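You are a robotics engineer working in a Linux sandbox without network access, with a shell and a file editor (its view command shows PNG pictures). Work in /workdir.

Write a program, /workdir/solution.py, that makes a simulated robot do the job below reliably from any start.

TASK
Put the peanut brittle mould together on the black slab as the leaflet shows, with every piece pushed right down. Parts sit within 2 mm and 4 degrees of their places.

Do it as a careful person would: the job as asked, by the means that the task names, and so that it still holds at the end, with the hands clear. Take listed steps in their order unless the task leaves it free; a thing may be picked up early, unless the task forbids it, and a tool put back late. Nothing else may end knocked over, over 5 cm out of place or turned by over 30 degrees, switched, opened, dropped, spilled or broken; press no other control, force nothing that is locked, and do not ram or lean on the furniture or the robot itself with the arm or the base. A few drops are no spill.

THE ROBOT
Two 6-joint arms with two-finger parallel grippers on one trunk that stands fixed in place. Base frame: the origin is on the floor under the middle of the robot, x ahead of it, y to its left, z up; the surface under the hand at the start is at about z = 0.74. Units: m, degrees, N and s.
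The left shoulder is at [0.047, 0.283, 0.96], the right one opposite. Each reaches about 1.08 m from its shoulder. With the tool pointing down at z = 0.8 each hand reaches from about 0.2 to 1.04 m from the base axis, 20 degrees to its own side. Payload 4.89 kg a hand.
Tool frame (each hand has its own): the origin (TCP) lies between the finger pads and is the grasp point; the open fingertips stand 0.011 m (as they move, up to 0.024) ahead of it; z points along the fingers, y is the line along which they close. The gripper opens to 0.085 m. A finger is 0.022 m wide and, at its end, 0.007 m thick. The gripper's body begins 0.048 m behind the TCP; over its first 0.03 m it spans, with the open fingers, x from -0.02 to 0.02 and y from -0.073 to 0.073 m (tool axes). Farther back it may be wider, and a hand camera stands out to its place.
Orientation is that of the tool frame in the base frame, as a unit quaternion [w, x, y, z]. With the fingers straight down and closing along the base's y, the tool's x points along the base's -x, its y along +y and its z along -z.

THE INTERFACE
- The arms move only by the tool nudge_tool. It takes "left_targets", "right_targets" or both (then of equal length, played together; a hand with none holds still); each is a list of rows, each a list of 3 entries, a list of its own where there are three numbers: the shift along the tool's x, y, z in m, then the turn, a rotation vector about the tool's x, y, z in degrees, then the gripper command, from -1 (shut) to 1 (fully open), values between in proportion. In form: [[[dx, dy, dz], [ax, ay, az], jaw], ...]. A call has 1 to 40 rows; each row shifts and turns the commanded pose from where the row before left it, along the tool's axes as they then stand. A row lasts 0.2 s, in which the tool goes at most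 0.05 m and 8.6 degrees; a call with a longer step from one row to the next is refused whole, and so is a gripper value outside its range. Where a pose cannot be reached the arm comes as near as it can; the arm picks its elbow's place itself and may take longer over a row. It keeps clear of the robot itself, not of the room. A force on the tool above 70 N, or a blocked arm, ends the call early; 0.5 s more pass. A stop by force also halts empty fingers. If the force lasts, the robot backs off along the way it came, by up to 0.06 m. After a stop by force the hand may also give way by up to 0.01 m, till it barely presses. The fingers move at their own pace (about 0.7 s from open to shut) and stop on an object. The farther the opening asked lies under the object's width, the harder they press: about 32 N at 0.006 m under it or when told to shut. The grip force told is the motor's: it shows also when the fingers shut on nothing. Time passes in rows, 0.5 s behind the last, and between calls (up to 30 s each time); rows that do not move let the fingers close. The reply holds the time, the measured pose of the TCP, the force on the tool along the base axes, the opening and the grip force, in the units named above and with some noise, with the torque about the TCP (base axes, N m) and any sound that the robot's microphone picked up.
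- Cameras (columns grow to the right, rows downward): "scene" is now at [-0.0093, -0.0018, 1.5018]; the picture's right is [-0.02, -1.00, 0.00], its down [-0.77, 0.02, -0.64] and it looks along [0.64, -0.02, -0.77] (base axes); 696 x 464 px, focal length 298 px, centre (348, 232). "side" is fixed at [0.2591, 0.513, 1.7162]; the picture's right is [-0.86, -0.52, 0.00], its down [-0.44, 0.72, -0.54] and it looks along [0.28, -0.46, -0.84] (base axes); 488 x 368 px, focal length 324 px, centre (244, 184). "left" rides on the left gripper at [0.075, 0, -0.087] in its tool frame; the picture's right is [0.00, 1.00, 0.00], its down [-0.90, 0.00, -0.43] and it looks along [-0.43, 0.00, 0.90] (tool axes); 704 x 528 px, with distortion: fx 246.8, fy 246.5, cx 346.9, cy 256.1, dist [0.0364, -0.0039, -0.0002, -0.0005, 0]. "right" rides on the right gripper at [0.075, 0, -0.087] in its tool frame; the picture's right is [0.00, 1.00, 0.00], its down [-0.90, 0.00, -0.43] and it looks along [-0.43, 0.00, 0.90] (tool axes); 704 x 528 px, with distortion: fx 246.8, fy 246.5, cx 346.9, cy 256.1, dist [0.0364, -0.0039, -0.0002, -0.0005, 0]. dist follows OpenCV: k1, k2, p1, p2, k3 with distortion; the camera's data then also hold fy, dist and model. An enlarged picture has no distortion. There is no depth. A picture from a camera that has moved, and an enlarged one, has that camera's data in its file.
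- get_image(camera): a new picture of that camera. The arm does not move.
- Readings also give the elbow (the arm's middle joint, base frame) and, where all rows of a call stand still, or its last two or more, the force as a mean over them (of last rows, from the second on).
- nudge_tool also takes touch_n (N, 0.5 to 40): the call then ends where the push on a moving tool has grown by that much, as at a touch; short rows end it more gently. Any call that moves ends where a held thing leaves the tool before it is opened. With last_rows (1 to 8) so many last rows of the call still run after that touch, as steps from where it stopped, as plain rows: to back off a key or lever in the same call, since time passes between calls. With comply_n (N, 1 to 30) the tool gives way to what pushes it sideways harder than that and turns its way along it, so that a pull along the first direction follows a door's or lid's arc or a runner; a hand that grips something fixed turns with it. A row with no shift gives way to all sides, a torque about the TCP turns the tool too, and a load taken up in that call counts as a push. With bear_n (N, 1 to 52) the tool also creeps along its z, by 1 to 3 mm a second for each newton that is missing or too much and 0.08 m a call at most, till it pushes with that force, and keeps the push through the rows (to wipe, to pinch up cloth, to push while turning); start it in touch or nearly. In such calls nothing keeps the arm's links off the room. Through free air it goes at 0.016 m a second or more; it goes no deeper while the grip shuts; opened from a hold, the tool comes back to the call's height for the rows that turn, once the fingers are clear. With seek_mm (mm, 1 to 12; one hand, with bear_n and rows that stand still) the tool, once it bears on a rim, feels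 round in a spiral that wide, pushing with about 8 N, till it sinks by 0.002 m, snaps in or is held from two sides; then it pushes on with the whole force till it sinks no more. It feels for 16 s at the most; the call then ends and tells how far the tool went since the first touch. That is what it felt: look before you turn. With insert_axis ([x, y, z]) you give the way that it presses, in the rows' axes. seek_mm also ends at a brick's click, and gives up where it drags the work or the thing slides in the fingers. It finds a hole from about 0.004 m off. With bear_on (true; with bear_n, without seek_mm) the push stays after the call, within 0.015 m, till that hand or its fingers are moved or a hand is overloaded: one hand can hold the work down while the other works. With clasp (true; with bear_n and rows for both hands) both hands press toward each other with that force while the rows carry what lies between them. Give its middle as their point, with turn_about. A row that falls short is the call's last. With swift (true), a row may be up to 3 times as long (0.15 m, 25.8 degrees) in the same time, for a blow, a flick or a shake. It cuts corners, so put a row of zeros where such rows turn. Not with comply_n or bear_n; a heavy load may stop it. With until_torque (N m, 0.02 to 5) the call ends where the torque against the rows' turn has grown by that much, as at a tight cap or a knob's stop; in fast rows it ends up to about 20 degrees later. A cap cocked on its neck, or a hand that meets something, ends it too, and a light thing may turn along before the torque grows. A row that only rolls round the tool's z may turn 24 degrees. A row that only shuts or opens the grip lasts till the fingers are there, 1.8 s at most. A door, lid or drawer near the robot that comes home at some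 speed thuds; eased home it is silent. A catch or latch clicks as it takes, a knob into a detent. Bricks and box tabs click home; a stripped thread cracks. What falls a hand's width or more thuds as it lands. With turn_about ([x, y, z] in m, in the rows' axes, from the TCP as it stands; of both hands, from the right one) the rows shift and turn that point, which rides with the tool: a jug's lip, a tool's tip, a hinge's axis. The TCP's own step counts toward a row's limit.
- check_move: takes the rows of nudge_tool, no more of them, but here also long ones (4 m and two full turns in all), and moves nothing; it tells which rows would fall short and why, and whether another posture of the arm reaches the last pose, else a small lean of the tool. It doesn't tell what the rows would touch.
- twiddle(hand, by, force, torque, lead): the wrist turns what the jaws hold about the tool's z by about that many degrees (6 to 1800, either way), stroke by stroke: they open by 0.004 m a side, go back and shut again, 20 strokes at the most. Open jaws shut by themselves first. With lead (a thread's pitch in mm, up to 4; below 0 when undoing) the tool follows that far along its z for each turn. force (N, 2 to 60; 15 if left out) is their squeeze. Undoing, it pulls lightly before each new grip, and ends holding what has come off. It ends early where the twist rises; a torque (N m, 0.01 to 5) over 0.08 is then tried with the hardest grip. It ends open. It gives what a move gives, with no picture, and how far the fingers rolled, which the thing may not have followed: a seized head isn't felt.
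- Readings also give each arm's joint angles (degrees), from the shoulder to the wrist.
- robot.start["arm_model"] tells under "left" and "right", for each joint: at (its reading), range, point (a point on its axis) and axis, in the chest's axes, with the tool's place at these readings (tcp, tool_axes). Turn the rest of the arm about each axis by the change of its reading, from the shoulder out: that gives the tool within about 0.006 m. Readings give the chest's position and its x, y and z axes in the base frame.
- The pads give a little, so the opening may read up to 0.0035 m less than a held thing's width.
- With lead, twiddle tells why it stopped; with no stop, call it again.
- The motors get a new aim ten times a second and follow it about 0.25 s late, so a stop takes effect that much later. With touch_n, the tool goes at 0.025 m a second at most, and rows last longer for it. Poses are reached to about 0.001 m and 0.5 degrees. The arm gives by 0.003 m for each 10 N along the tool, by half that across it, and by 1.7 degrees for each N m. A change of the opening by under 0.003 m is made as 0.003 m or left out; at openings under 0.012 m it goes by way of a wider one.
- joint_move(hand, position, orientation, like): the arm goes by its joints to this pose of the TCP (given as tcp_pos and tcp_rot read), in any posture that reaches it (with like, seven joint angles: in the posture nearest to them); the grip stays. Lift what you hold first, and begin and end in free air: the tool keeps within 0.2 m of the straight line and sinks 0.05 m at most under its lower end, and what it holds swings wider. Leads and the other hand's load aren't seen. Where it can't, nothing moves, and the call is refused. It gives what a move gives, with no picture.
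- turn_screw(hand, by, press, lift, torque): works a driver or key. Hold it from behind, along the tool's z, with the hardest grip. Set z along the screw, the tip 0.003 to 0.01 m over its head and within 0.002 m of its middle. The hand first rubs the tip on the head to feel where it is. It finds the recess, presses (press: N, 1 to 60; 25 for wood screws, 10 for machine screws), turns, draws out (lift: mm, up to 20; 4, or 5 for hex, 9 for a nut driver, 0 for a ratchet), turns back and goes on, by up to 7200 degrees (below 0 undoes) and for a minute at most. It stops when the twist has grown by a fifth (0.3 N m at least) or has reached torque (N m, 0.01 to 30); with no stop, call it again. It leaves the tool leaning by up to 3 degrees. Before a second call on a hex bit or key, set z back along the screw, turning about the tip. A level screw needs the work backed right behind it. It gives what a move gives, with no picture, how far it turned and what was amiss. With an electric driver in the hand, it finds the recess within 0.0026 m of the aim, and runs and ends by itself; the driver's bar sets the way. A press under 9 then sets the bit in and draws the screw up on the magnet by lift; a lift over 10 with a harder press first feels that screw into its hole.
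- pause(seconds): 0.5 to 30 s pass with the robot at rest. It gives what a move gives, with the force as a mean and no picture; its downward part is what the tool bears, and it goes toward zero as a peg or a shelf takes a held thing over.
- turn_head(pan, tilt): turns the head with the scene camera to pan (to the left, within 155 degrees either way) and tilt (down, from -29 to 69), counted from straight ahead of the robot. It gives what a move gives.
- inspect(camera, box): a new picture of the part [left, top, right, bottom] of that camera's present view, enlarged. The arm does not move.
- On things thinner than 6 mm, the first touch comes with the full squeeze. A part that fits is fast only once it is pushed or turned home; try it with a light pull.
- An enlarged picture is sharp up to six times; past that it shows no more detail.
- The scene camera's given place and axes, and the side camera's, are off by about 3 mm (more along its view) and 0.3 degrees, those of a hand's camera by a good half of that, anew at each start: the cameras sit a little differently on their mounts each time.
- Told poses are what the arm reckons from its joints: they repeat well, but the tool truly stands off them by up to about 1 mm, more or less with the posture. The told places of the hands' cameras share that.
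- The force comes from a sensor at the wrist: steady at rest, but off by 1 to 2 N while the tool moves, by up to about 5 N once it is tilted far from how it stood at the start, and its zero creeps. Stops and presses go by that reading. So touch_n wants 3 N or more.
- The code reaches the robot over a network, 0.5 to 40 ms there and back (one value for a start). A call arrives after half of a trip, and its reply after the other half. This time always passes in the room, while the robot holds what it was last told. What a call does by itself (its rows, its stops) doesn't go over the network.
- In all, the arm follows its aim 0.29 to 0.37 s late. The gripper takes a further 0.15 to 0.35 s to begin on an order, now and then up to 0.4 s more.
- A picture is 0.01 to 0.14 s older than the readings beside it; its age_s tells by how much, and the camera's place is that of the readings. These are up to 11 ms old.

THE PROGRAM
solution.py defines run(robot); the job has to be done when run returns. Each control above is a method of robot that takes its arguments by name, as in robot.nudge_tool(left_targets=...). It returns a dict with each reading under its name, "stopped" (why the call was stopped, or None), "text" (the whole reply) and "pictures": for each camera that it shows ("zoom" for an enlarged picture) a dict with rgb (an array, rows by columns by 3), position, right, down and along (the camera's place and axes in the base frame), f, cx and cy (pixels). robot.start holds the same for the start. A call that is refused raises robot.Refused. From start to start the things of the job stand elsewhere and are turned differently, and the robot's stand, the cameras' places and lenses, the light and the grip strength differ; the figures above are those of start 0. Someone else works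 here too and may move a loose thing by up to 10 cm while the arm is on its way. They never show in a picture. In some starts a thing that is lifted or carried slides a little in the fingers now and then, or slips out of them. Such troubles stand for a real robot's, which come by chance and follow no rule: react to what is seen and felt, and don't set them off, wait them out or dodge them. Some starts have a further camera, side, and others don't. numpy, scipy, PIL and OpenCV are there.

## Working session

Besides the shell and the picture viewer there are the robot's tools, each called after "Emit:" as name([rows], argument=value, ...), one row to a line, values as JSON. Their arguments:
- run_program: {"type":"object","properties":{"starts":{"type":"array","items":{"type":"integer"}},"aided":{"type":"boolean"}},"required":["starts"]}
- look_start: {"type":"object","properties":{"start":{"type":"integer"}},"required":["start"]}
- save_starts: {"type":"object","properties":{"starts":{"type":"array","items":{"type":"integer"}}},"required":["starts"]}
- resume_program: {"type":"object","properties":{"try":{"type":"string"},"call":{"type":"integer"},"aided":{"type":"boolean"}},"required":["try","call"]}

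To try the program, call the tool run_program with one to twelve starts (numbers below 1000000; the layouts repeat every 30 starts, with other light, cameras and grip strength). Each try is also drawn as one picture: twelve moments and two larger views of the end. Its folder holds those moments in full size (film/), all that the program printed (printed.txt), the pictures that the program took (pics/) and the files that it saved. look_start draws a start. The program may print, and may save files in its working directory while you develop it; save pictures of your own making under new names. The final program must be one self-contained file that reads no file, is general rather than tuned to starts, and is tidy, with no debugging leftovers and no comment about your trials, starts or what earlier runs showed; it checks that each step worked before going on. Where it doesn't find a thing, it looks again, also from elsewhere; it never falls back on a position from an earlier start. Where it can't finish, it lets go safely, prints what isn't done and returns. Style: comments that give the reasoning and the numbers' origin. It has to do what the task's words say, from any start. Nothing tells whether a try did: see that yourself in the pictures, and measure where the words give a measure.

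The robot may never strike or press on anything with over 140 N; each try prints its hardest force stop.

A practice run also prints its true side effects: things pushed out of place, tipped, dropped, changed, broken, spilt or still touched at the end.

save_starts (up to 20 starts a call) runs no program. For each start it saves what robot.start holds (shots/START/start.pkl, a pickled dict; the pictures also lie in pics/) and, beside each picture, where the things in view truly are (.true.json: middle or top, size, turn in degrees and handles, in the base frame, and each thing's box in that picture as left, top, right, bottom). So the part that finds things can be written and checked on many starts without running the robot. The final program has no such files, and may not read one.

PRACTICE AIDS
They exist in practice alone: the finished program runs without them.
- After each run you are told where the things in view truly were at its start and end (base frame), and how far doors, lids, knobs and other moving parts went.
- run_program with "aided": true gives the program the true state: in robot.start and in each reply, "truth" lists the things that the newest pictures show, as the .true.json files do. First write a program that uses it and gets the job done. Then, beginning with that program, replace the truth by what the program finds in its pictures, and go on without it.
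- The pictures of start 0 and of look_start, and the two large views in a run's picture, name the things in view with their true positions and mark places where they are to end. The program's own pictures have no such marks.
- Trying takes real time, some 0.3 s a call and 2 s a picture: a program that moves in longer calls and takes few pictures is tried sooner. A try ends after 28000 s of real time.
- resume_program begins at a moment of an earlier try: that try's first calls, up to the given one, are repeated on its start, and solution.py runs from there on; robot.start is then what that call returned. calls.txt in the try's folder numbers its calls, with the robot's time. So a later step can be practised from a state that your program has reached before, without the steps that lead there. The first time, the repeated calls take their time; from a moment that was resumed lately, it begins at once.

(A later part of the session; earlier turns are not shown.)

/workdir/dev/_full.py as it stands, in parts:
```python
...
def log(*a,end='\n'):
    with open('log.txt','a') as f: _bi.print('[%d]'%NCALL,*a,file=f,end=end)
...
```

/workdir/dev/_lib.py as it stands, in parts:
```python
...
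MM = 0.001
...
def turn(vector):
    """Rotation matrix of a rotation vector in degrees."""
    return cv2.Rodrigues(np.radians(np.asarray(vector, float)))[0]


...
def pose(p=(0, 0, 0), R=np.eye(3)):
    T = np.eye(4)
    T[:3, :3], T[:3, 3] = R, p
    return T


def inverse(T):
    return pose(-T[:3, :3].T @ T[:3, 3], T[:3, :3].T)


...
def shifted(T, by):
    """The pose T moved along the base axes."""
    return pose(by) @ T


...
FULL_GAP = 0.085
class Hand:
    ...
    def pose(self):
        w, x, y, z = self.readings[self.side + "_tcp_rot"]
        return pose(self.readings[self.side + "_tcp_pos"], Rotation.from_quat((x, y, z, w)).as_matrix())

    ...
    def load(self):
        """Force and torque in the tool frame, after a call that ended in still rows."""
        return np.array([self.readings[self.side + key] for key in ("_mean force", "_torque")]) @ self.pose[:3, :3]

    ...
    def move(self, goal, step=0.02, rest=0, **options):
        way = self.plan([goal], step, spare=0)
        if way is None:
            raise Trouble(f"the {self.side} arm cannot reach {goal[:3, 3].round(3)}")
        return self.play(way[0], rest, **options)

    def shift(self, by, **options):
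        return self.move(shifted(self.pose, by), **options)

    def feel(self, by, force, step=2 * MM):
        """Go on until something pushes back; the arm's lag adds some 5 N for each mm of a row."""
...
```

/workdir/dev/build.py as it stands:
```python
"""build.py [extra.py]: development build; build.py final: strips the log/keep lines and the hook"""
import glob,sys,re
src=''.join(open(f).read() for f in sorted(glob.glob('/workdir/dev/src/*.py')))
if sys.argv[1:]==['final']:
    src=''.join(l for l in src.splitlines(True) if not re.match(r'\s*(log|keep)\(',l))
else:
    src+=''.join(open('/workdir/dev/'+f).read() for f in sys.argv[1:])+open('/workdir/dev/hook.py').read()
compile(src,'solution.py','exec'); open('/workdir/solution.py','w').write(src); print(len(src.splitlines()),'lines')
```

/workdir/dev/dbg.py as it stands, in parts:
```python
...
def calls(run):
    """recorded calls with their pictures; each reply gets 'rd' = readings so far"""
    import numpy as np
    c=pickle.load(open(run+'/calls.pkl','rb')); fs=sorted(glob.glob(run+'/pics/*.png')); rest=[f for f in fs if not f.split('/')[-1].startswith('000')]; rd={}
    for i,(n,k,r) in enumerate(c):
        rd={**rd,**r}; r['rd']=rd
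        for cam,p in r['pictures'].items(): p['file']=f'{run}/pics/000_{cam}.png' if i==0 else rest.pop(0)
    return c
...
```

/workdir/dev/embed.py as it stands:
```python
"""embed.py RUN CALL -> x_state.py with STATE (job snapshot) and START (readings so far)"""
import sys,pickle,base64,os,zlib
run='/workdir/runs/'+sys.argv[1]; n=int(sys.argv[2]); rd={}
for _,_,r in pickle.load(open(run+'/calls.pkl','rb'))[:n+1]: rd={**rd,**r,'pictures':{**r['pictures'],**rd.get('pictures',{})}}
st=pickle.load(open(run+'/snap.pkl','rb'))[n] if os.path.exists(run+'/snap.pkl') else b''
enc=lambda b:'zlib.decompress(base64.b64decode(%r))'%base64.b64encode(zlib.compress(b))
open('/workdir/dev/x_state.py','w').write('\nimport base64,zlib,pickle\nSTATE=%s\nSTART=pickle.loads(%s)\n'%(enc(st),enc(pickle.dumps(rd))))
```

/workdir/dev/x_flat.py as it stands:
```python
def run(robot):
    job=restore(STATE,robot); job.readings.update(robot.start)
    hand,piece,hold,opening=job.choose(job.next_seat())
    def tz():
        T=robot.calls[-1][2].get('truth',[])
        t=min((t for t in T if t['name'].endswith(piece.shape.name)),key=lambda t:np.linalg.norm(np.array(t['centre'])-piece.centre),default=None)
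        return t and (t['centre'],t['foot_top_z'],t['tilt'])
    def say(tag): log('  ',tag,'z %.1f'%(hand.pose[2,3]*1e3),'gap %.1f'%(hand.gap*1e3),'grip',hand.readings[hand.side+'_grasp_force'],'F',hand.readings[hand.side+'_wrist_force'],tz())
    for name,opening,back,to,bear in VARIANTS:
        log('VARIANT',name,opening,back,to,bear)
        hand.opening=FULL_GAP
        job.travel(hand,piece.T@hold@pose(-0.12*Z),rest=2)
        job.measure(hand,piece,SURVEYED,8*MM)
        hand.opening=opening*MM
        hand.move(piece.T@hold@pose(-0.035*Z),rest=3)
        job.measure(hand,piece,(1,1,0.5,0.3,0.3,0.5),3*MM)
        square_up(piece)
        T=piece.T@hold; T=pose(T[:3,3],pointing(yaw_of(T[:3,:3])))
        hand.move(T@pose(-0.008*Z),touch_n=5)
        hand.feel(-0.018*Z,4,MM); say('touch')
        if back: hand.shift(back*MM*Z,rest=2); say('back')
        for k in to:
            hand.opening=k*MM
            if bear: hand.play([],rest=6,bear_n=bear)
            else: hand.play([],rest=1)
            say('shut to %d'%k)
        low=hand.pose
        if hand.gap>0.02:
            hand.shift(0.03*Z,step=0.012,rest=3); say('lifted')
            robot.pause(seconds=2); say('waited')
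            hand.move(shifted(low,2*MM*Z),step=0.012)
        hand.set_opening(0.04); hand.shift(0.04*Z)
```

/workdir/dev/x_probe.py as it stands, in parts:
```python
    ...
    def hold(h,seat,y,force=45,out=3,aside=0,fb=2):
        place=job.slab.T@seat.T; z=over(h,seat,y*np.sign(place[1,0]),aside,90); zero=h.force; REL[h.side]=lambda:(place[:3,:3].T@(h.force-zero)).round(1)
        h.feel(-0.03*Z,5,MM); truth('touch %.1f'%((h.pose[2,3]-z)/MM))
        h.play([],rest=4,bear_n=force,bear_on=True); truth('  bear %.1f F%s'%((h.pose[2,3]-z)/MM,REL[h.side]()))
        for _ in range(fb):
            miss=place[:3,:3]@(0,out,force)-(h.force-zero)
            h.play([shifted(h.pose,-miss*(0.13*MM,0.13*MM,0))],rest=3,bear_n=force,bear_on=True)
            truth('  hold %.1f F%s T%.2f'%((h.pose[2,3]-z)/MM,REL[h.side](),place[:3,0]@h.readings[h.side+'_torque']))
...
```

```bash
cd /workdir; grep -v measure runs/044_start33/log.txt | cut -c1-200
```

```text
[0] choose right long divider  [515.4  -8.5 742.3] yaw    1.34 pitch  0.03 roll -89.14 cost 54.4 hold [-56. -25.   0.] [ 0.    1.   -0.02] 0.044
[0] VARIANT A 44 0 (26,) 0
[6]    touch z 762.4 gap 44.5 grip 0.0 F [0.0, -0.3, 0.7] ([0.514, -0.007, 0.741], [0.74, 0.743], 90)
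[7]       STOP t 974.0 stopped in row 1 (right hand): the force on the tool passed its limit at 70 N (the readings are from after the
[7]    shut to 26 z 767.0 gap 26.5 grip 0.1 F [0.1, -0.3, -0.3] ([0.513, -0.017, 0.741], [0.74, 0.743], 90)
[8]    lifted z 797.1 gap 26.5 grip 0.1 F [0.3, 0.0, -0.5] ([0.513, -0.017, 0.741], [0.74, 0.743], 90)
[9]    waited z 797.1 gap 26.5 grip 0.1 F [0.3, 0.0, -0.5] ([0.513, -0.017, 0.741], [0.74, 0.743], 90)
[12] VARIANT B 44 1 (26,) 0
[18]    touch z 762.2 gap 44.5 grip 0.1 F [0.4, -0.1, 0.5] ([0.513, -0.017, 0.741], [0.74, 0.743], 90)
[19]    back z 763.2 gap 44.5 grip 0.0 F [0.5, 0.1, 0.1] ([0.513, -0.017, 0.741], [0.74, 0.743], 90)
[20]    shut to 26 z 767.2 gap 26.5 grip 0.0 F [0.2, 0.3, 0.9] ([0.514, -0.023, 0.741], [0.74, 0.743], 90)
[21]    lifted z 797.0 gap 26.5 grip 0.1 F [0.3, 0.2, -0.4] ([0.514, -0.023, 0.741], [0.74, 0.743], 90)
[22]    waited z 797.0 gap 26.5 grip 0.1 F [0.3, 0.2, -0.4] ([0.514, -0.023, 0.741], [0.74, 0.743], 90)
[25] VARIANT C 36 0 (26,) 0
[31]    touch z 763.1 gap 36.4 grip 0.1 F [0.2, -0.5, 0.5] ([0.514, -0.023, 0.741], [0.74, 0.743], 90)
[32]    shut to 26 z 766.8 gap 26.5 grip 0.1 F [0.0, 1.1, 2.1] ([0.514, -0.031, 0.742], [0.74, 0.743], 90)
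[33]    lifted z 795.8 gap 26.5 grip 0.1 F [0.0, 0.0, -0.3] ([0.514, -0.031, 0.741], [0.74, 0.743], 90)
[34]    waited z 795.8 gap 26.5 grip 0.1 F [0.0, 0.0, -0.3] ([0.514, -0.031, 0.741], [0.74, 0.743], 90)
[37] VARIANT D 36 0 (26,) 10
[43]    touch z 763.3 gap 36.4 grip 0.4 F [0.4, 0.0, 0.6] ([0.514, -0.031, 0.741], [0.74, 0.743], 90)
[44]    shut to 26 z 767.3 gap 25.9 grip 0.1 F [0.1, -0.1, 0.4] ([0.516, -0.041, 0.741], [0.74, 0.743], 90)
[45]    lifted z 796.8 gap 25.9 grip 0.0 F [-0.1, -0.2, -0.6] ([0.516, -0.041, 0.741], [0.74, 0.743], 90)
[46]    waited z 796.8 gap 25.9 grip 0.0 F [-0.1, -0.2, -0.6] ([0.516, -0.041, 0.741], [0.74, 0.743], 90)
[49] VARIANT E 36 0 (0,) 15
[55]    touch z 763.4 gap 36.4 grip 0.1 F [0.4, -0.2, 0.6] ([0.516, -0.041, 0.741], [0.74, 0.743], 90)
[56]    shut to 0 z 766.9 gap 0.0 grip 32.1 F [-3.6, -2.1, 16.0] ([0.518, -0.049, 0.741], [0.74, 0.743], 90)
[58] VARIANT F 36 -2 (0,) 0
[64]    touch z 763.5 gap 36.0 grip 0.1 F [0.2, 0.1, 0.2] ([0.518, -0.049, 0.741], [0.74, 0.743], 90)
[65]    back z 763.5 gap 36.0 grip 0.1 F [-1.1, -0.6, 5.1] ([0.518, -0.049, 0.741], [0.74, 0.743], 90)
[66]    shut to 0 z 766.9 gap 0.0 grip 31.5 F [-3.6, -0.3, 15.7] ([0.518, -0.057, 0.741], [0.74, 0.743], 90)
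[68] VARIANT G 36 0 (27, 23, 0) 0
[74]    touch z 763.5 gap 36.0 grip 0.1 F [0.3, 0.0, 0.4] ([0.518, -0.058, 0.741], [0.74, 0.743], 90)
[75]    shut to 27 z 764.7 gap 27.5 grip 1.7 F [-0.3, -0.4, 3.7] ([0.518, -0.057, 0.742], [0.74, 0.744], 89)
[76]    shut to 23 z 767.2 gap 21.6 grip 7.6 F [-2.2, 3.0, 9.1] ([0.519, -0.059, 0.743], [0.74, 0.746], 84)
[77]    shut to 0 z 767.1 gap 0.0 grip 32.0 F [-2.3, -0.3, 11.0] ([0.519, -0.062, 0.741], [0.74, 0.743], 90)
[79] VARIANT H 36 0 (0,) 0
[85]    touch z 763.1 gap 36.7 grip 0.2 F [0.3, -0.3, 0.8] ([0.519, -0.062, 0.741], [0.74, 0.743], 90)
[86]    shut to 0 z 766.9 gap 0.0 grip 31.8 F [-3.2, -1.2, 10.7] ([0.519, -0.067, 0.741], [0.74, 0.743], 90)
[88] real 133 cpu 2 sim 1116.7
```

```bash
cd /workdir; python3 - <<'EOF'
import pickle
c=pickle.load(open('runs/044_start33/calls.pkl','rb'))
for i in (7,19,20,32,44,75,76):
    n,k,r=c[i]
    print(i,{a:b for a,b in k.items()}, r['time_s'], r['stopped'])
    print('   ',[l for l in r['text'].splitlines() if not l.startswith(('left','right_j','right_e','chest','head','truth'))][:12])
EOF
```

```text
7 {'right_targets': [[[0.0, 0.0, 0.0], [0.0, 0.0, 0.0], -0.388235294117647]]} 974.0 stopped in row 1 (right hand): the force on the tool passed its limit at 70 N (the readings are from after the stop); the commanded pose is now the measured one
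    ['time_s: 974.0', 'right_tcp_pos: [0.4578, -0.0081, 0.767]', 'right_tcp_rot: [-0.001, -0.014, 1.0, -0.005]', 'right_wrist_force: [0.1, -0.3, -0.3]', 'right_mean force: [-1.32, -0.87, 6.4]', 'right_torque: [0.04, 0.01, -0.02]', 'right_finger_gap: 0.0265', 'right_grasp_force: 0.1', "right joints allow a turn about the tool's z of: [140.0, -200.0]", 'stops so far: 1, the hardest at 70 N', 'stopped in row 1 (right hand): the force on the tool passed its limit at 70 N (the readings are from after the stop); the commanded pose is now the measured one']
19 {'right_targets': [[[5.996773735694738e-06, 1.3792579592331045e-07, -0.0009999820096787682], [-4.387364140389721e-19, 1.1846450652458373e-16, 1.09822462560997e-15], 0.0352941176470587], [[0.0, 0.0, 0.0], [0.0, 0.0, 0.0], 0.0352941176470587], [[0.0, 0.0, 0.0], [0.0, 0.0, 0.0], 0.0352941176470587]]} 995.1 None
    ['time_s: 995.1', 'right_tcp_pos: [0.4579, -0.0188, 0.7632]', 'right_tcp_rot: [-0.003, -0.023, 1.0, 0.001]', 'right_wrist_force: [0.5, 0.1, 0.1]', 'right_mean force: [0.34, 0.0, 0.12]', 'right_torque: [0.0, 0.05, 0.0]', 'right_finger_gap: 0.0445', 'right_grasp_force: 0.0', "right joints allow a turn about the tool's z of: [140.0, -200.0]", 'stops so far: 1, the hardest at 70 N']
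20 {'right_targets': [[[0.0, 0.0, 0.0], [0.0, 0.0, 0.0], -0.388235294117647]]} 997.0 stopped in row 1 (right hand): the held thing left the tool; the commanded pose is now the measured one
    ['time_s: 997.0', 'right_tcp_pos: [0.4578, -0.0186, 0.7672]', 'right_tcp_rot: [-0.002, -0.023, 1.0, 0.001]', 'right_wrist_force: [0.2, 0.3, 0.9]', 'right_mean force: [-0.67, -0.25, 5.49]', 'right_torque: [0.01, -0.03, -0.01]', 'right_finger_gap: 0.0265', 'right_grasp_force: 0.0', "right joints allow a turn about the tool's z of: [140.0, -200.0]", 'stops so far: 1, the hardest at 70 N', 'stopped in row 1 (right hand): the held thing left the tool; the commanded pose is now the measured one']
32 {'right_targets': [[[0.0, 0.0, 0.0], [0.0, 0.0, 0.0], -0.388235294117647]]} 1019.3 stopped in row 1 (right hand): the held thing left the tool; the commanded pose is now the measured one
    ['time_s: 1019.3', 'right_tcp_pos: [0.4589, -0.0256, 0.7668]', 'right_tcp_rot: [-0.001, -0.033, 0.999, 0.001]', 'right_wrist_force: [0.0, 1.1, 2.1]', 'right_mean force: [-0.83, -0.43, 5.68]', 'right_torque: [-0.02, -0.02, -0.01]', 'right_finger_gap: 0.0265', 'right_grasp_force: 0.1', "right joints allow a turn about the tool's z of: [140.0, -200.0]", 'stops so far: 1, the hardest at 70 N', 'stopped in row 1 (right hand): the held thing left the tool; the commanded pose is now the measured one']
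44 {'right_targets': [[[0.0, 0.0, 0.0], [0.0, 0.0, 0.0], -0.388235294117647], [[0.0, 0.0, 0.0], [0.0, 0.0, 0.0], -0.388235294117647], [[0.0, 0.0, 0.0], [0.0, 0.0, 0.0], -0.388235294117647], [[0.0, 0.0, 0.0], [0.0, 0.0, 0.0], -0.388235294117647], [[0.0, 0.0, 0.0], [0.0, 0.0, 0.0], -0.388235294117647], [[0.0, 0.0, 0.0], [0.0, 0.0, 0.0], -0.388235294117647]], 'bear_n': 10} 1040.8 stopped in row 3 (right hand): the held thing left the tool; the commanded pose is now the measured one
    ['time_s: 1040.8', 'right_tcp_pos: [0.4597, -0.0346, 0.7673]', 'right_tcp_rot: [0.004, -0.044, 0.999, -0.001]', 'right_wrist_force: [0.1, -0.1, 0.4]', 'right_mean force: [-3.22, -0.43, 14.37]', 'right_torque: [0.02, 0.02, -0.02]', 'right_finger_gap: 0.0259', 'right_grasp_force: 0.1', "right joints allow a turn about the tool's z of: [150.0, -200.0]", 'stops so far: 1, the hardest at 70 N', 'stopped in row 3 (right hand): the held thing left the tool; the commanded pose is now the measured one']
75 {'right_targets': [[[0.0, 0.0, 0.0], [0.0, 0.0, 0.0], -0.3647058823529412]]} 1094.6 None
    ['time_s: 1094.6', 'right_tcp_pos: [0.4634, -0.0624, 0.7647]', 'right_tcp_rot: [0.002, -0.049, 0.999, -0.001]', 'right_wrist_force: [-0.3, -0.4, 3.7]', 'right_mean force: [-0.21, -0.35, 2.45]', 'right_torque: [-0.03, 0.02, -0.03]', 'right_finger_gap: 0.0275', 'right_grasp_force: 1.7', "right joints allow a turn about the tool's z of: [150.0, -190.0]", 'stops so far: 1, the hardest at 70 N']
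76 {'right_targets': [[[0.0, 0.0, 0.0], [0.0, 0.0, 0.0], -0.45882352941176474]]} 1096.1 None
    ['time_s: 1096.1', 'right_tcp_pos: [0.4634, -0.0612, 0.7672]', 'right_tcp_rot: [0.002, -0.049, 0.999, 0.0]', 'right_wrist_force: [-2.2, 3.0, 9.1]', 'right_mean force: [-1.67, 1.97, 7.27]', 'right_torque: [0.0, 0.06, -0.04]', 'right_finger_gap: 0.0216', 'right_grasp_force: 7.6', "right joints allow a turn about the tool's z of: [150.0, -190.0]", 'stops so far: 1, the hardest at 70 N']
```

```bash
cd /workdir/dev; python3 - <<'EOF'
s=open('x_flat.py').read()
s=s.replace("for name,opening,back,to,bear in VARIANTS:","for name,pitch,opening,back,to,bear in VARIANTS:").replace("name,opening,back,to,bear)","name,pitch,opening,back,to,bear)")
s=s.replace("        hand.move(T@pose(-0.008*Z),touch_n=5)\n        hand.feel(-0.018*Z,4,MM); say('touch')",
"        tip=pose(0.0235*Z); T=T@tip@pose(R=turn(Y*pitch))@inverse(tip)\n        hand.move(shifted(T,0.03*Z)); hand.move(shifted(T,0.012*Z),touch_n=5)\n        hand.feel(-0.022*Z,4,MM); say('touch')")
s=s.replace("'F',hand.readings[hand.side+'_wrist_force'],","'F',hand.readings[hand.side+'_wrist_force'],hand.readings[hand.side+'_torque'],")
open('x_flat.py','w').write(s)
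EOF
python3 embed.py 043_start33 435; cat >> x_state.py <<'EOF'
VARIANTS=[('A',0,33,0,(27,),0),('B',-20,33,0,(26,),0),('C',20,33,0,(26,),0),('D',-40,33,0,(26,),0),('E',0,33,0,(29,26),40),('F',-8,33,0,(26,),0),('G',0,33,-5,(27,),0)]
EOF
python3 build.py x_state.py x_flat.py
```

```text
1967 lines
```

Emit:
resume_program(try="043_start33", call=435, aided=true)

```text
start 33: the program ran to its end; ended at 1124 s after 93 calls; force stops 0; side effects: none; picture: runs/045_start33/film.png
truly, at the start (base frame, m): stone slab middle [0.744, 0.13, 0.759], turned -85.0 degrees; grooved rail middle [0.665, 0.538, 0.761], turned -25.0 degrees; grooved rail middle [0.744, 0.432, 0.764], turned -178.0 degrees; long divider middle [0.746, 0.384, 0.764], turned 2.0 degrees; long divider middle [0.747, 0.34, 0.764], turned 2.0 degrees; end wall middle [0.749, -0.354, 0.762], turned -100.0 degrees; end wall middle [0.665, -0.387, 0.754], turned 135.0 degrees; short divider middle [0.725, -0.075, 0.764], turned 0.0 degrees; short divider middle [0.725, -0.114, 0.764], turned 0.0 degrees; short divider middle [0.725, -0.153, 0.764], turned 0.0 degrees; short divider middle [0.725, -0.192, 0.764], turned 0.0 degrees; short divider middle [0.725, -0.231, 0.764], turned 0.0 degrees; divider board middle [0.725, -0.195, 0.75], turned -90.0 degrees; rail board middle [0.745, 0.414, 0.75], turned -88.0 degrees
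truly, at the end (base frame, m): stone slab middle [0.744, 0.13, 0.759], turned -85.0 degrees; grooved rail middle [0.672, 0.123, 0.772], turned 95.0 degrees; grooved rail middle [0.817, 0.137, 0.772], turned -85.0 degrees; long divider middle [0.766, 0.132, 0.772], turned -85.0 degrees; long divider middle [0.514, -0.012, 0.741], turned 1.0 degrees; end wall middle [0.735, 0.238, 0.772], turned -174.0 degrees; end wall middle [0.754, 0.023, 0.772], turned -175.0 degrees; short divider middle [0.725, -0.075, 0.764], turned 0.0 degrees; short divider middle [0.725, -0.114, 0.764], turned 0.0 degrees; short divider middle [0.725, -0.153, 0.764], turned 0.0 degrees; short divider middle [0.725, -0.192, 0.764], turned 0.0 degrees; short divider middle [0.725, -0.231, 0.764], turned 0.0 degrees; divider board middle [0.725, -0.195, 0.75], turned -90.0 degrees
```

```bash
cd /workdir; grep -v measure runs/045_start33/log.txt | cut -c1-200
```

```text
[0] choose right long divider  [515.4  -8.5 742.3] yaw    1.34 pitch  0.03 roll -89.14 cost 54.4 hold [-56. -25.   0.] [ 0.    1.   -0.02] 0.044
[0] VARIANT A 0 33 0 (27,) 0
[7]    touch z 763.8 gap 32.8 grip 0.2 F [0.3, -0.3, 0.8] [0.03, -0.01, 0.0] ([0.514, -0.007, 0.741], [0.74, 0.743], 90)
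[8]    shut to 27 z 764.7 gap 27.5 grip 2.2 F [0.5, -0.5, 2.9] [-0.02, 0.07, 0.01] ([0.514, -0.008, 0.742], [0.74, 0.744], 89)
[9]    lifted z 793.7 gap 26.8 grip 0.2 F [0.0, 0.1, -0.5] [0.0, -0.03, -0.03] ([0.514, -0.008, 0.741], [0.74, 0.743], 90)
[10]    waited z 793.7 gap 26.8 grip 0.2 F [0.0, 0.1, -0.5] [0.0, -0.03, -0.03] ([0.514, -0.008, 0.741], [0.74, 0.743], 90)
[13] VARIANT B -20 33 0 (26,) 0
[20]    touch z 766.1 gap 33.1 grip 0.0 F [0.4, 0.2, -0.2] [-0.02, -0.06, -0.04] ([0.514, -0.008, 0.741], [0.74, 0.743], 90)
[21]    shut to 26 z 766.6 gap 28.1 grip 18.9 F [-0.1, -1.2, 2.0] [-0.01, -0.11, -0.04] ([0.514, -0.008, 0.742], [0.74, 0.743], 90)
[22]    lifted z 795.6 gap 27.5 grip 18.8 F [-0.2, 0.7, -1.4] [-0.08, -0.12, -0.08] ([0.513, -0.008, 0.76], [0.74, 0.781], 90)
[23]    waited z 795.6 gap 27.5 grip 18.8 F [-0.2, 0.7, -1.4] [-0.08, -0.12, -0.08] ([0.513, -0.008, 0.76], [0.74, 0.781], 90)
[26] VARIANT C 20 33 0 (26,) 0
[33]    touch z 765.9 gap 33.1 grip 0.1 F [0.5, -0.2, 1.6] [0.01, 0.03, 0.01] ([0.514, -0.008, 0.741], [0.74, 0.743], 90)
[34]    shut to 26 z 766.4 gap 28.1 grip 19.8 F [-0.4, -0.9, 4.1] [0.07, 0.01, 0.02] ([0.514, -0.009, 0.742], [0.74, 0.743], 90)
[35]    lifted z 795.9 gap 28.1 grip 19.3 F [0.6, -0.1, -0.4] [0.03, 0.09, -0.01] ([0.513, -0.008, 0.763], [0.74, 0.786], 90)
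[36]    waited z 795.9 gap 28.1 grip 19.3 F [0.6, -0.1, -0.4] [0.03, 0.09, -0.01] ([0.513, -0.009, 0.763], [0.74, 0.786], 90)
[39] VARIANT D -40 33 0 (26,) 0
[46]    touch z 765.2 gap 33.1 grip 0.0 F [0.0, 0.9, -1.2] [-0.09, -0.26, -0.15] ([0.514, -0.008, 0.741], [0.74, 0.743], 90)
[47]    shut to 26 z 765.5 gap 28.1 grip 19.9 F [-0.5, 1.0, -1.4] [-0.1, -0.23, -0.12] ([0.514, -0.009, 0.742], [0.74, 0.743], 90)
[48]    lifted z 795.2 gap 28.1 grip 19.6 F [0.2, 0.7, -2.3] [-0.09, -0.21, -0.13] ([0.513, -0.009, 0.761], [0.74, 0.782], 90)
[49]    waited z 795.2 gap 28.1 grip 19.6 F [0.2, 0.7, -2.3] [-0.09, -0.21, -0.13] ([0.513, -0.009, 0.761], [0.74, 0.781], 90)
[52] VARIANT E 0 33 0 (29, 26) 40
[59]    touch z 763.6 gap 33.1 grip 0.1 F [0.1, -0.3, 0.7] [0.04, 0.0, -0.01] ([0.514, -0.009, 0.741], [0.74, 0.743], 90)
[60]    shut to 29 z 763.8 gap 29.5 grip 6.5 F [-9.0, -4.1, 40.1] [-0.14, 0.29, -0.02] ([0.514, -0.009, 0.741], [0.74, 0.743], 90)
[61]    shut to 26 z 764.0 gap 27.5 grip 18.7 F [-8.7, -4.4, 40.1] [-0.1, 0.31, 0.02] ([0.514, -0.009, 0.742], [0.74, 0.743], 90)
[62]    lifted z 772.7 gap 26.5 grip 0.1 F [0.1, -0.4, -0.2] [0.06, -0.01, -0.01] ([0.515, -0.01, 0.741], [0.74, 0.743], 90)
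[63]    waited z 772.7 gap 26.5 grip 0.1 F [0.1, -0.4, -0.2] [0.06, -0.01, -0.01] ([0.515, -0.01, 0.741], [0.74, 0.743], 90)
[66] VARIANT F -8 33 0 (26,) 0
[73]    touch z 764.8 gap 33.1 grip 0.0 F [-0.1, -0.2, 0.3] [0.02, -0.08, -0.01] ([0.515, -0.01, 0.741], [0.74, 0.743], 90)
[74]    shut to 26 z 765.3 gap 28.1 grip 19.9 F [-0.8, -0.1, 2.4] [-0.03, -0.05, 0.0] ([0.515, -0.01, 0.742], [0.74, 0.743], 90)
[75]    lifted z 795.0 gap 28.1 grip 19.6 F [0.1, -0.1, -1.3] [0.01, -0.07, -0.03] ([0.514, -0.01, 0.761], [0.74, 0.781], 90)
[76]    waited z 795.0 gap 28.1 grip 19.6 F [0.1, -0.1, -1.3] [0.01, -0.07, -0.03] ([0.514, -0.01, 0.761], [0.74, 0.781], 90)
[79] VARIANT G 0 33 -5 (27,) 0
[86]    touch z 763.5 gap 33.7 grip 0.0 F [0.3, -0.2, 0.4] [0.05, 0.0, 0.0] ([0.514, -0.01, 0.741], [0.74, 0.743], 90)
[87]    back z 763.4 gap 34.0 grip 1.5 F [-2.5, -1.8, 12.7] [-0.06, 0.1, 0.0] ([0.514, -0.01, 0.741], [0.74, 0.743], 90)
[88]    shut to 27 z 765.3 gap 28.1 grip 0.2 F [-1.4, 0.8, 4.1] [-0.06, 0.04, -0.04] ([0.514, -0.012, 0.741], [0.74, 0.743], 90)
[89]    lifted z 794.0 gap 27.5 grip 0.0 F [0.2, -0.1, -0.4] [0.02, 0.0, -0.02] ([0.514, -0.012, 0.741], [0.74, 0.743], 90)
[90]    waited z 794.0 gap 27.5 grip 0.0 F [0.2, -0.1, -0.4] [0.02, 0.0, -0.02] ([0.514, -0.012, 0.741], [0.74, 0.743], 90)
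[93] real 147 cpu 2 sim 1124.3
```

```bash
cd /workdir/dev; python3 - <<'EOF'
s=open('x_flat.py').read()
s=s.replace("for name,pitch,opening,back,to,bear in VARIANTS:","for name,along,pitch,opening,back,to,bear in VARIANTS:\n        hold=hold.copy(); hold[0,3]=along*MM").replace("name,pitch,opening,back,to,bear)","name,along,pitch,opening,back,to,bear,hold[:3,0].round(1))")
s=s.replace("robot.pause(seconds=2); say('waited')","hand.shift(0.03*Y,rest=1); hand.shift(-0.03*Y,rest=3); say('moved')")
open('x_flat.py','w').write(s)
EOF
python3 embed.py 043_start33 435; cat >> x_state.py <<'EOF'
VARIANTS=[('A',-28,4,36,0,(0,),0),('B',-28,-4,36,0,(0,),0),('C',-28,8,36,0,(0,),0),('D',-28,-8,36,0,(0,),0),('E',-28,15,36,0,(0,),0),('F',-28,-15,36,0,(0,),0),('G',-11,25,44,0,(0,),0),('H',-11,-25,44,0,(0,),0)]
EOF
python3 build.py x_state.py x_flat.py
```

```text
1968 lines
```

Emit:
resume_program(try="043_start33", call=435, aided=true)

```text
start 33: the program ran to its end; ended at 1123 s after 96 calls; force stops 0; side effects: none; picture: runs/046_start33/film.png
truly, at the start (base frame, m): stone slab middle [0.744, 0.13, 0.759], turned -85.0 degrees; grooved rail middle [0.665, 0.538, 0.761], turned -25.0 degrees; grooved rail middle [0.744, 0.432, 0.764], turned -178.0 degrees; long divider middle [0.746, 0.384, 0.764], turned 2.0 degrees; long divider middle [0.747, 0.34, 0.764], turned 2.0 degrees; end wall middle [0.749, -0.354, 0.762], turned -100.0 degrees; end wall middle [0.665, -0.387, 0.754], turned 135.0 degrees; short divider middle [0.725, -0.075, 0.764], turned 0.0 degrees; short divider middle [0.725, -0.114, 0.764], turned 0.0 degrees; short divider middle [0.725, -0.153, 0.764], turned 0.0 degrees; short divider middle [0.725, -0.192,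 0.764], turned 0.0 degrees; short divider middle [0.725, -0.231, 0.764], turned 0.0 degrees; divider board middle [0.725, -0.195, 0.75], turned -90.0 degrees; rail board middle [0.745, 0.414, 0.75], turned -88.0 degrees
truly, at the end (base frame, m): stone slab middle [0.744, 0.13, 0.759], turned -85.0 degrees; grooved rail middle [0.672, 0.123, 0.772], turned 95.0 degrees; grooved rail middle [0.817, 0.137, 0.772], turned -85.0 degrees; long divider middle [0.766, 0.132, 0.772], turned -85.0 degrees; long divider middle [0.513, 0.001, 0.741], turned 1.0 degrees; end wall middle [0.735, 0.238, 0.772], turned -174.0 degrees; end wall middle [0.754, 0.023, 0.772], turned -175.0 degrees; short divider middle [0.725, -0.075, 0.764], turned 0.0 degrees; short divider middle [0.725, -0.114, 0.764], turned 0.0 degrees; short divider middle [0.725, -0.153, 0.764], turned 0.0 degrees; short divider middle [0.725, -0.192, 0.764], turned 0.0 degrees; short divider middle [0.725, -0.231, 0.764], turned 0.0 degrees; divider board middle [0.725, -0.195, 0.75], turned -90.0 degrees
```

```bash
cd /workdir; grep -v measure runs/046_start33/log.txt | cut -c1-200
```

```text
[0] choose right long divider  [515.4  -8.5 742.3] yaw    1.34 pitch  0.03 roll -89.14 cost 54.4 hold [-56. -25.   0.] [ 0.    1.   -0.02] 0.044
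[0] VARIANT A -28 4 36 0 (0,) 0 [-1.  0.  0.]
[7]    touch z 764.1 gap 36.0 grip 0.0 F [0.4, -0.5, 1.4] [0.06, 0.04, 0.0] ([0.514, -0.007, 0.741], [0.74, 0.743], 90)
[8]    shut to 0 z 767.7 gap 0.0 grip 32.0 F [-1.5, 0.4, 8.9] [0.08, 0.03, 0.01] ([0.515, -0.015, 0.741], [0.74, 0.743], 90)
[10] VARIANT B -28 -4 36 0 (0,) 0 [-1.  0.  0.]
[17]    touch z 766.1 gap 36.0 grip 0.0 F [0.1, 0.0, 0.1] [0.02, 0.0, -0.01] ([0.515, -0.016, 0.741], [0.74, 0.743], 90)
[18]    shut to 0 z 767.7 gap 0.0 grip 31.7 F [0.4, -1.3, 4.0] [-0.01, 0.07, 0.0] ([0.515, -0.012, 0.741], [0.74, 0.743], 90)
[20] VARIANT C -28 8 36 0 (0,) 0 [-1.  0.  0.]
[27]    touch z 764.9 gap 35.6 grip 0.0 F [0.2, -0.2, 0.8] [0.03, -0.02, -0.01] ([0.515, -0.012, 0.741], [0.74, 0.743], 90)
[28]    shut to 0 z 765.3 gap 28.1 grip 41.6 F [0.3, 1.0, 2.8] [0.01, -0.04, 0.01] ([0.515, -0.012, 0.742], [0.74, 0.743], 90)
[29]    lifted z 794.2 gap 28.1 grip 41.6 F [0.0, -0.2, -0.7] [0.03, 0.01, -0.02] ([0.514, -0.012, 0.77], [0.768, 0.772], 90)
[31]    moved z 794.7 gap 28.1 grip 42.3 F [0.3, 0.4, -0.5] [-0.06, 0.06, 0.01] ([0.515, -0.012, 0.77], [0.768, 0.773], 90)
[34] VARIANT D -28 -8 36 0 (0,) 0 [-1.  0.  0.]
[41]    touch z 764.6 gap 36.0 grip 0.0 F [0.2, 0.0, 0.3] [-0.01, -0.01, -0.02] ([0.515, -0.012, 0.741], [0.74, 0.743], 90)
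[42]    shut to 0 z 768.2 gap 0.0 grip 31.8 F [-2.2, -2.7, 9.3] [-0.09, 0.02, -0.02] ([0.514, -0.005, 0.741], [0.74, 0.743], 90)
[44] VARIANT E -28 15 36 0 (0,) 0 [-1.  0.  0.]
[51]    touch z 765.3 gap 36.0 grip 0.0 F [0.6, -0.4, 0.7] [0.06, 0.06, 0.01] ([0.514, -0.004, 0.741], [0.74, 0.743], 90)
[52]    shut to 0 z 766.3 gap 28.1 grip 41.8 F [0.3, 0.3, 2.5] [0.15, -0.01, 0.0] ([0.514, -0.005, 0.742], [0.74, 0.743], 90)
[53]    lifted z 795.2 gap 28.1 grip 41.8 F [0.7, -0.3, -0.3] [0.04, 0.07, -0.02] ([0.514, -0.005, 0.77], [0.769, 0.772], 90)
[55]    moved z 795.2 gap 28.1 grip 41.8 F [0.4, 0.1, 0.0] [0.0, 0.04, 0.01] ([0.515, -0.005, 0.77], [0.768, 0.773], 90)
[58] VARIANT F -28 -15 36 0 (0,) 0 [-1.  0.  0.]
[65]    touch z 765.5 gap 35.6 grip 0.1 F [-0.1, 0.1, 0.4] [-0.01, -0.06, -0.04] ([0.514, -0.005, 0.741], [0.74, 0.743], 90)
[66]    shut to 0 z 766.1 gap 28.1 grip 41.5 F [-0.1, 1.4, 1.6] [0.03, -0.08, -0.03] ([0.514, -0.005, 0.742], [0.74, 0.743], 90)
[67]    lifted z 795.3 gap 28.1 grip 41.9 F [-0.1, 0.0, -1.2] [-0.01, -0.07, -0.03] ([0.514, -0.006, 0.771], [0.769, 0.773], 90)
[69]    moved z 795.6 gap 28.1 grip 41.7 F [-0.2, 0.2, -1.0] [-0.02, -0.07, -0.04] ([0.514, -0.006, 0.77], [0.768, 0.773], 90)
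[72] VARIANT G -11 25 44 0 (0,) 0 [-1.  0.  0.]
[79]    touch z 764.9 gap 44.5 grip 0.0 F [0.8, 0.0, 1.1] [0.0, 0.07, 0.04] ([0.514, -0.006, 0.741], [0.74, 0.743], 90)
[80]    shut to 0 z 769.3 gap 0.0 grip 31.9 F [0.1, -2.5, 12.8] [-0.01, 0.05, -0.03] ([0.513, 0.001, 0.741], [0.74, 0.743], 90)
[82] VARIANT H -11 -25 44 0 (0,) 0 [-1.  0.  0.]
[89]    touch z 764.8 gap 44.5 grip 0.0 F [-0.1, 0.3, -0.2] [-0.05, -0.14, -0.06] ([0.513, 0.001, 0.741], [0.74, 0.743], 90)
[90]    shut to 0 z 766.7 gap 28.1 grip 42.1 F [-0.9, 1.7, 2.9] [-0.06, -0.1, -0.07] ([0.513, 0.002, 0.742], [0.74, 0.743], 90)
[91]    lifted z 794.6 gap 28.1 grip 41.7 F [-0.5, 0.2, -1.8] [-0.04, -0.17, -0.07] ([0.513, 0.001, 0.77], [0.768, 0.771], 90)
[93]    moved z 794.7 gap 28.1 grip 41.5 F [-0.3, 0.8, -1.6] [-0.1, -0.13, -0.09] ([0.513, 0.001, 0.77], [0.768, 0.772], 90)
[96] real 156 cpu 2 sim 1122.9
```

```bash
cd /workdir/dev; python3 embed.py 043_start33 435; cat >> x_state.py <<'EOF'
VARIANTS=[(str(i),-20,p,o,0,(26,0),0) for i,(o,p) in enumerate((o,p) for o in (44,36,40) for p in (10,-10,17,-17,28,-28))]
EOF
python3 build.py x_state.py x_flat.py
```

```text
1968 lines
```

Emit:
resume_program(try="043_start33", call=435, aided=true)

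```text
start 33: the program crashed; ended at 1013 s after 32 calls; force stops 0; side effects: none; picture: runs/047_start33/film.png
truly, at the start (base frame, m): stone slab middle [0.744, 0.13, 0.759], turned -85.0 degrees; grooved rail middle [0.665, 0.538, 0.761], turned -25.0 degrees; grooved rail middle [0.744, 0.432, 0.764], turned -178.0 degrees; long divider middle [0.746, 0.384, 0.764], turned 2.0 degrees; long divider middle [0.747, 0.34, 0.764], turned 2.0 degrees; end wall middle [0.749, -0.354, 0.762], turned -100.0 degrees; end wall middle [0.665, -0.387, 0.754], turned 135.0 degrees; short divider middle [0.725, -0.075, 0.764], turned 0.0 degrees; short divider middle [0.725, -0.114, 0.764], turned 0.0 degrees; short divider middle [0.725, -0.153, 0.764], turned 0.0 degrees; short divider middle [0.725, -0.192, 0.764], turned 0.0 degrees; short divider middle [0.725, -0.231, 0.764], turned 0.0 degrees; divider board middle [0.725, -0.195, 0.75], turned -90.0 degrees; rail board middle [0.745, 0.414, 0.75], turned -88.0 degrees
truly, at the end (base frame, m): stone slab middle [0.744, 0.13, 0.759], turned -85.0 degrees; grooved rail middle [0.672, 0.123, 0.772], turned 95.0 degrees; grooved rail middle [0.817, 0.137, 0.772], turned -85.0 degrees; long divider middle [0.766, 0.132, 0.772], turned -85.0 degrees; long divider middle [0.512, 0.026, 0.741], turned 0.0 degrees; end wall middle [0.735, 0.238, 0.772], turned -174.0 degrees; end wall middle [0.754, 0.023, 0.772], turned -175.0 degrees; short divider middle [0.725, -0.075, 0.764], turned 0.0 degrees; short divider middle [0.725, -0.114, 0.764], turned 0.0 degrees; short divider middle [0.725, -0.153, 0.764], turned 0.0 degrees; short divider middle [0.725, -0.192, 0.764], turned 0.0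 degrees; short divider middle [0.725, -0.231, 0.764], turned 0.0 degrees; divider board middle [0.725, -0.195, 0.75], turned -90.0 degrees
Traceback (most recent call last):
  File "solution.py", line 1913, in run
    try: _run(rec)
         ~~~~^^^^^
  File "solution.py", line 1857, in run
    job.measure(hand,piece,SURVEYED,8*MM)
    ~~~~~~~~~~~^^^^^^^^^^^^^^^^^^^^^^^^^^
  File "solution.py", line 1373, in measure
    raise Trouble(f"the {piece.shape.name} is not where it was", piece.centre)
<run_path>.Trouble: the long divider is not where it was
```

```bash
cd /workdir; grep -v measure runs/047_start33/log.txt | grep -v lifted | sed -E 's/F \[[^]]*\] \[[^]]*\]//' | cut -c1-110 | awk '/VARIANT/{printf "\n%s %s %s:",$3,$5,$6;next}/touch/{printf " t%s",$4}/shut/{printf " | %s g%s",$6,$8}/moved/{printf " | moved %s %s %s",$6,$12,$13}'
```

```text
0 10 44: t763.9 | 765.7 g28.1 | 765.8 g28.1 | moved 28.1 [0.768, 0.772],
1 -10 44: t763.8 | 765.6 g28.1 | 765.6 g28.1 | moved 0.0 [0.74, 0.743],
2 17 44:
```

```bash
cd /workdir; grep -v measure runs/047_start33/log.txt | head -14| cut -c1-170; cd dev; python3 - <<'EOF'
s=open('x_flat.py').read()
s=s.replace("        hand.opening=FULL_GAP\n","        hand.opening=FULL_GAP\n        t=tz()\n        if t and name!='0': piece.T=pose(t[0],piece.T[:3,:3])\n")
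s=s.replace("        low=hand.pose\n","        low=hand.pose\n")
open('x_flat.py','w').write(s)
EOF
python3 embed.py 043_start33 435; cat >> x_state.py <<'EOF'
VARIANTS=[(str(i),-20,p,o,0,(26,0),0) for i,(o,p) in enumerate((o,p) for o in (36,33,40) for p in (17,-17,28,-28,40,-40))]
EOF
python3 build.py x_state.py x_flat.py
```

```text
[0] choose right long divider  [515.4  -8.5 742.3] yaw    1.34 pitch  0.03 roll -89.14 cost 54.4 hold [-56. -25.   0.] [ 0.    1.   -0.02] 0.044
[0] VARIANT 0 -20 10 44 0 (26, 0) 0 [-1.  0.  0.]
[7]    touch z 763.9 gap 44.5 grip 0.2 F [0.3, -0.1, 0.8] [0.04, 0.04, 0.01] ([0.514, -0.007, 0.741], [0.74, 0.743], 90)
[8]    shut to 26 z 765.7 gap 28.1 grip 19.8 F [-0.9, 1.9, 6.1] [0.02, 0.03, -0.01] ([0.514, -0.007, 0.742], [0.74, 0.743], 90)
[9]    shut to 0 z 765.8 gap 28.1 grip 40.5 F [-1.0, 1.3, 5.5] [0.0, 0.05, 0.0] ([0.514, -0.007, 0.742], [0.74, 0.743], 90)
[10]    lifted z 793.8 gap 28.1 grip 40.0 F [0.1, 0.0, -0.4] [0.02, 0.0, -0.01] ([0.514, -0.008, 0.77], [0.768, 0.771], 90)
[12]    moved z 794.1 gap 28.1 grip 40.8 F [0.3, 0.4, -0.2] [-0.04, 0.03, 0.02] ([0.514, -0.007, 0.77], [0.768, 0.772], 90)
[15] VARIANT 1 -20 -10 44 0 (26, 0) 0 [-1.  0.  0.]
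[22]    touch z 763.8 gap 43.9 grip 0.1 F [0.0, 0.0, 0.5] [0.0, -0.03, -0.01] ([0.514, -0.007, 0.741], [0.74, 0.743], 90)
[23]    shut to 26 z 765.6 gap 28.1 grip 20.4 F [-0.9, -1.3, 4.9] [0.04, 0.0, 0.0] ([0.514, -0.007, 0.742], [0.74, 0.743], 90)
[24]    shut to 0 z 765.6 gap 28.1 grip 40.6 F [-0.5, -1.4, 5.5] [0.0, 0.01, -0.01] ([0.514, -0.007, 0.742], [0.74, 0.743], 90)
[25]    lifted z 793.9 gap 28.1 grip 39.8 F [0.0, 0.1, -0.6] [-0.02, -0.01, -0.05] ([0.514, -0.007, 0.77], [0.768, 0.772], 90)
[27]    moved z 794.0 gap 0.0 grip 34.1 F [-0.2, 0.2, -0.7] [-0.02, -0.07, -0.04] ([0.512, 0.022, 0.741], [0.74, 0.743], 90)
[30] VARIANT 2 -20 17 44 0 (26, 0) 0 [-1.  0.  0.]
1970 lines
```

Emit:
resume_program(try="043_start33", call=435, aided=true)

```text
start 33: the program ran to its end; ended at 1420 s after 270 calls; force stops 0; side effects: none; picture: runs/048_start33/film.png
truly, at the start (base frame, m): stone slab middle [0.744, 0.13, 0.759], turned -85.0 degrees; grooved rail middle [0.665, 0.538, 0.761], turned -25.0 degrees; grooved rail middle [0.744, 0.432, 0.764], turned -178.0 degrees; long divider middle [0.746, 0.384, 0.764], turned 2.0 degrees; long divider middle [0.747, 0.34, 0.764], turned 2.0 degrees; end wall middle [0.749, -0.354, 0.762], turned -100.0 degrees; end wall middle [0.665, -0.387, 0.754], turned 135.0 degrees; short divider middle [0.725, -0.075, 0.764], turned 0.0 degrees; short divider middle [0.725, -0.114, 0.764], turned 0.0 degrees; short divider middle [0.725, -0.153, 0.764], turned 0.0 degrees; short divider middle [0.725, -0.192, 0.764], turned 0.0 degrees; short divider middle [0.725, -0.231, 0.764], turned 0.0 degrees; divider board middle [0.725, -0.195, 0.75], turned -90.0 degrees; rail board middle [0.745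, 0.414, 0.75], turned -88.0 degrees
truly, at the end (base frame, m): stone slab middle [0.744, 0.13, 0.759], turned -85.0 degrees; grooved rail middle [0.672, 0.123, 0.772], turned 95.0 degrees; grooved rail middle [0.817, 0.137, 0.772], turned -85.0 degrees; long divider middle [0.766, 0.132, 0.772], turned -85.0 degrees; long divider middle [0.511, -0.009, 0.741], turned 2.0 degrees; end wall middle [0.735, 0.238, 0.772], turned -174.0 degrees; end wall middle [0.754, 0.023, 0.772], turned -175.0 degrees; short divider middle [0.725, -0.075, 0.764], turned 0.0 degrees; short divider middle [0.725, -0.114, 0.764], turned 0.0 degrees; short divider middle [0.725, -0.153, 0.764], turned 0.0 degrees; short divider middle [0.725, -0.192, 0.764], turned 0.0 degrees; short divider middle [0.725, -0.231, 0.764], turned 0.0 degrees; divider board middle [0.725, -0.195, 0.75], turned -90.0 degrees
```

```bash
cd /workdir; cat > dev/flat.sh <<'EOF'
grep -v measure /workdir/runs/$1*/log.txt | grep -v lifted | sed -E 's/F \[[^]]*\] \[[^]]*\]//' | cut -c1-130 | awk '/VARIANT/{printf "\n%s %s %s:",$3,$5,$6;next}/touch/{printf " t%s",$4}/shut/{printf " | %s g%s",$6,$8}/moved/{printf " | moved %s %s %s",$6,$12,$13}'
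EOF
bash dev/flat.sh 048
```

```text
0 17 36: t765.7 | 766.3 g28.1 | 766.4 g28.1 | moved 28.1 [0.769, 0.772],
1 -17 36: t765.5 | 766.4 g28.1 | 766.5 g27.5 | moved 27.5 [0.768, 0.773],
2 28 36: t765.8 | 766.6 g28.1 | 766.7 g28.1 | moved 28.1 [0.769, 0.772],
3 -28 36: t765.7 | 766.5 g28.1 | 766.5 g28.1 | moved 28.1 [0.768, 0.773],
4 40 36: t765.2 | 765.9 g28.1 | 765.9 g28.1 | moved 28.1 [0.769, 0.773],
5 -40 36: t765.0 | 765.5 g28.1 | 765.5 g28.1 | moved 28.1 [0.769, 0.773],
6 17 33: t766.1 | 766.5 g28.1 | 766.5 g28.1 | moved 28.1 [0.769, 0.773],
7 -17 33: t765.9 | 766.3 g28.1 | 766.3 g28.1 | moved 28.1 [0.768, 0.773],
8 28 33: t766.3 | 766.7 g28.1 | 766.8 g28.1 | moved 28.1 [0.769, 0.773],
9 -28 33: t765.8 | 766.2 g28.1 | 766.3 g28.1 | moved 28.1 [0.768, 0.773],
10 40 33: t765.6 | 766.0 g28.1 | 766.0 g28.1 | moved 28.1 [0.769, 0.773],
11 -40 33: t765.1 | 765.5 g28.1 | 765.5 g28.1 | moved 28.1 [0.769, 0.773],
12 17 40: t765.2 | 766.5 g28.1 | 766.5 g28.1 | moved 28.1 [0.768, 0.772],
13 -17 40: t764.9 | 766.2 g28.1 | 766.2 g28.1 | moved 28.1 [0.768, 0.773],
14 28 40: t765.3 | 766.7 g28.1 | 766.7 g28.1 | moved 28.1 [0.769, 0.772],
15 -28 40: t765.4 | 766.2 g28.1 | 766.2 g28.1 | moved 28.1 [0.757, 0.779],
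16 40 40: t764.9 | 765.7 g28.1 | 765.7 g28.1 | moved 28.1 [0.769, 0.772],
17 -40 40: t764.5 | 765.4 g28.1 | 765.4 g28.1 | moved 28.1 [0.768, 0.772],
```

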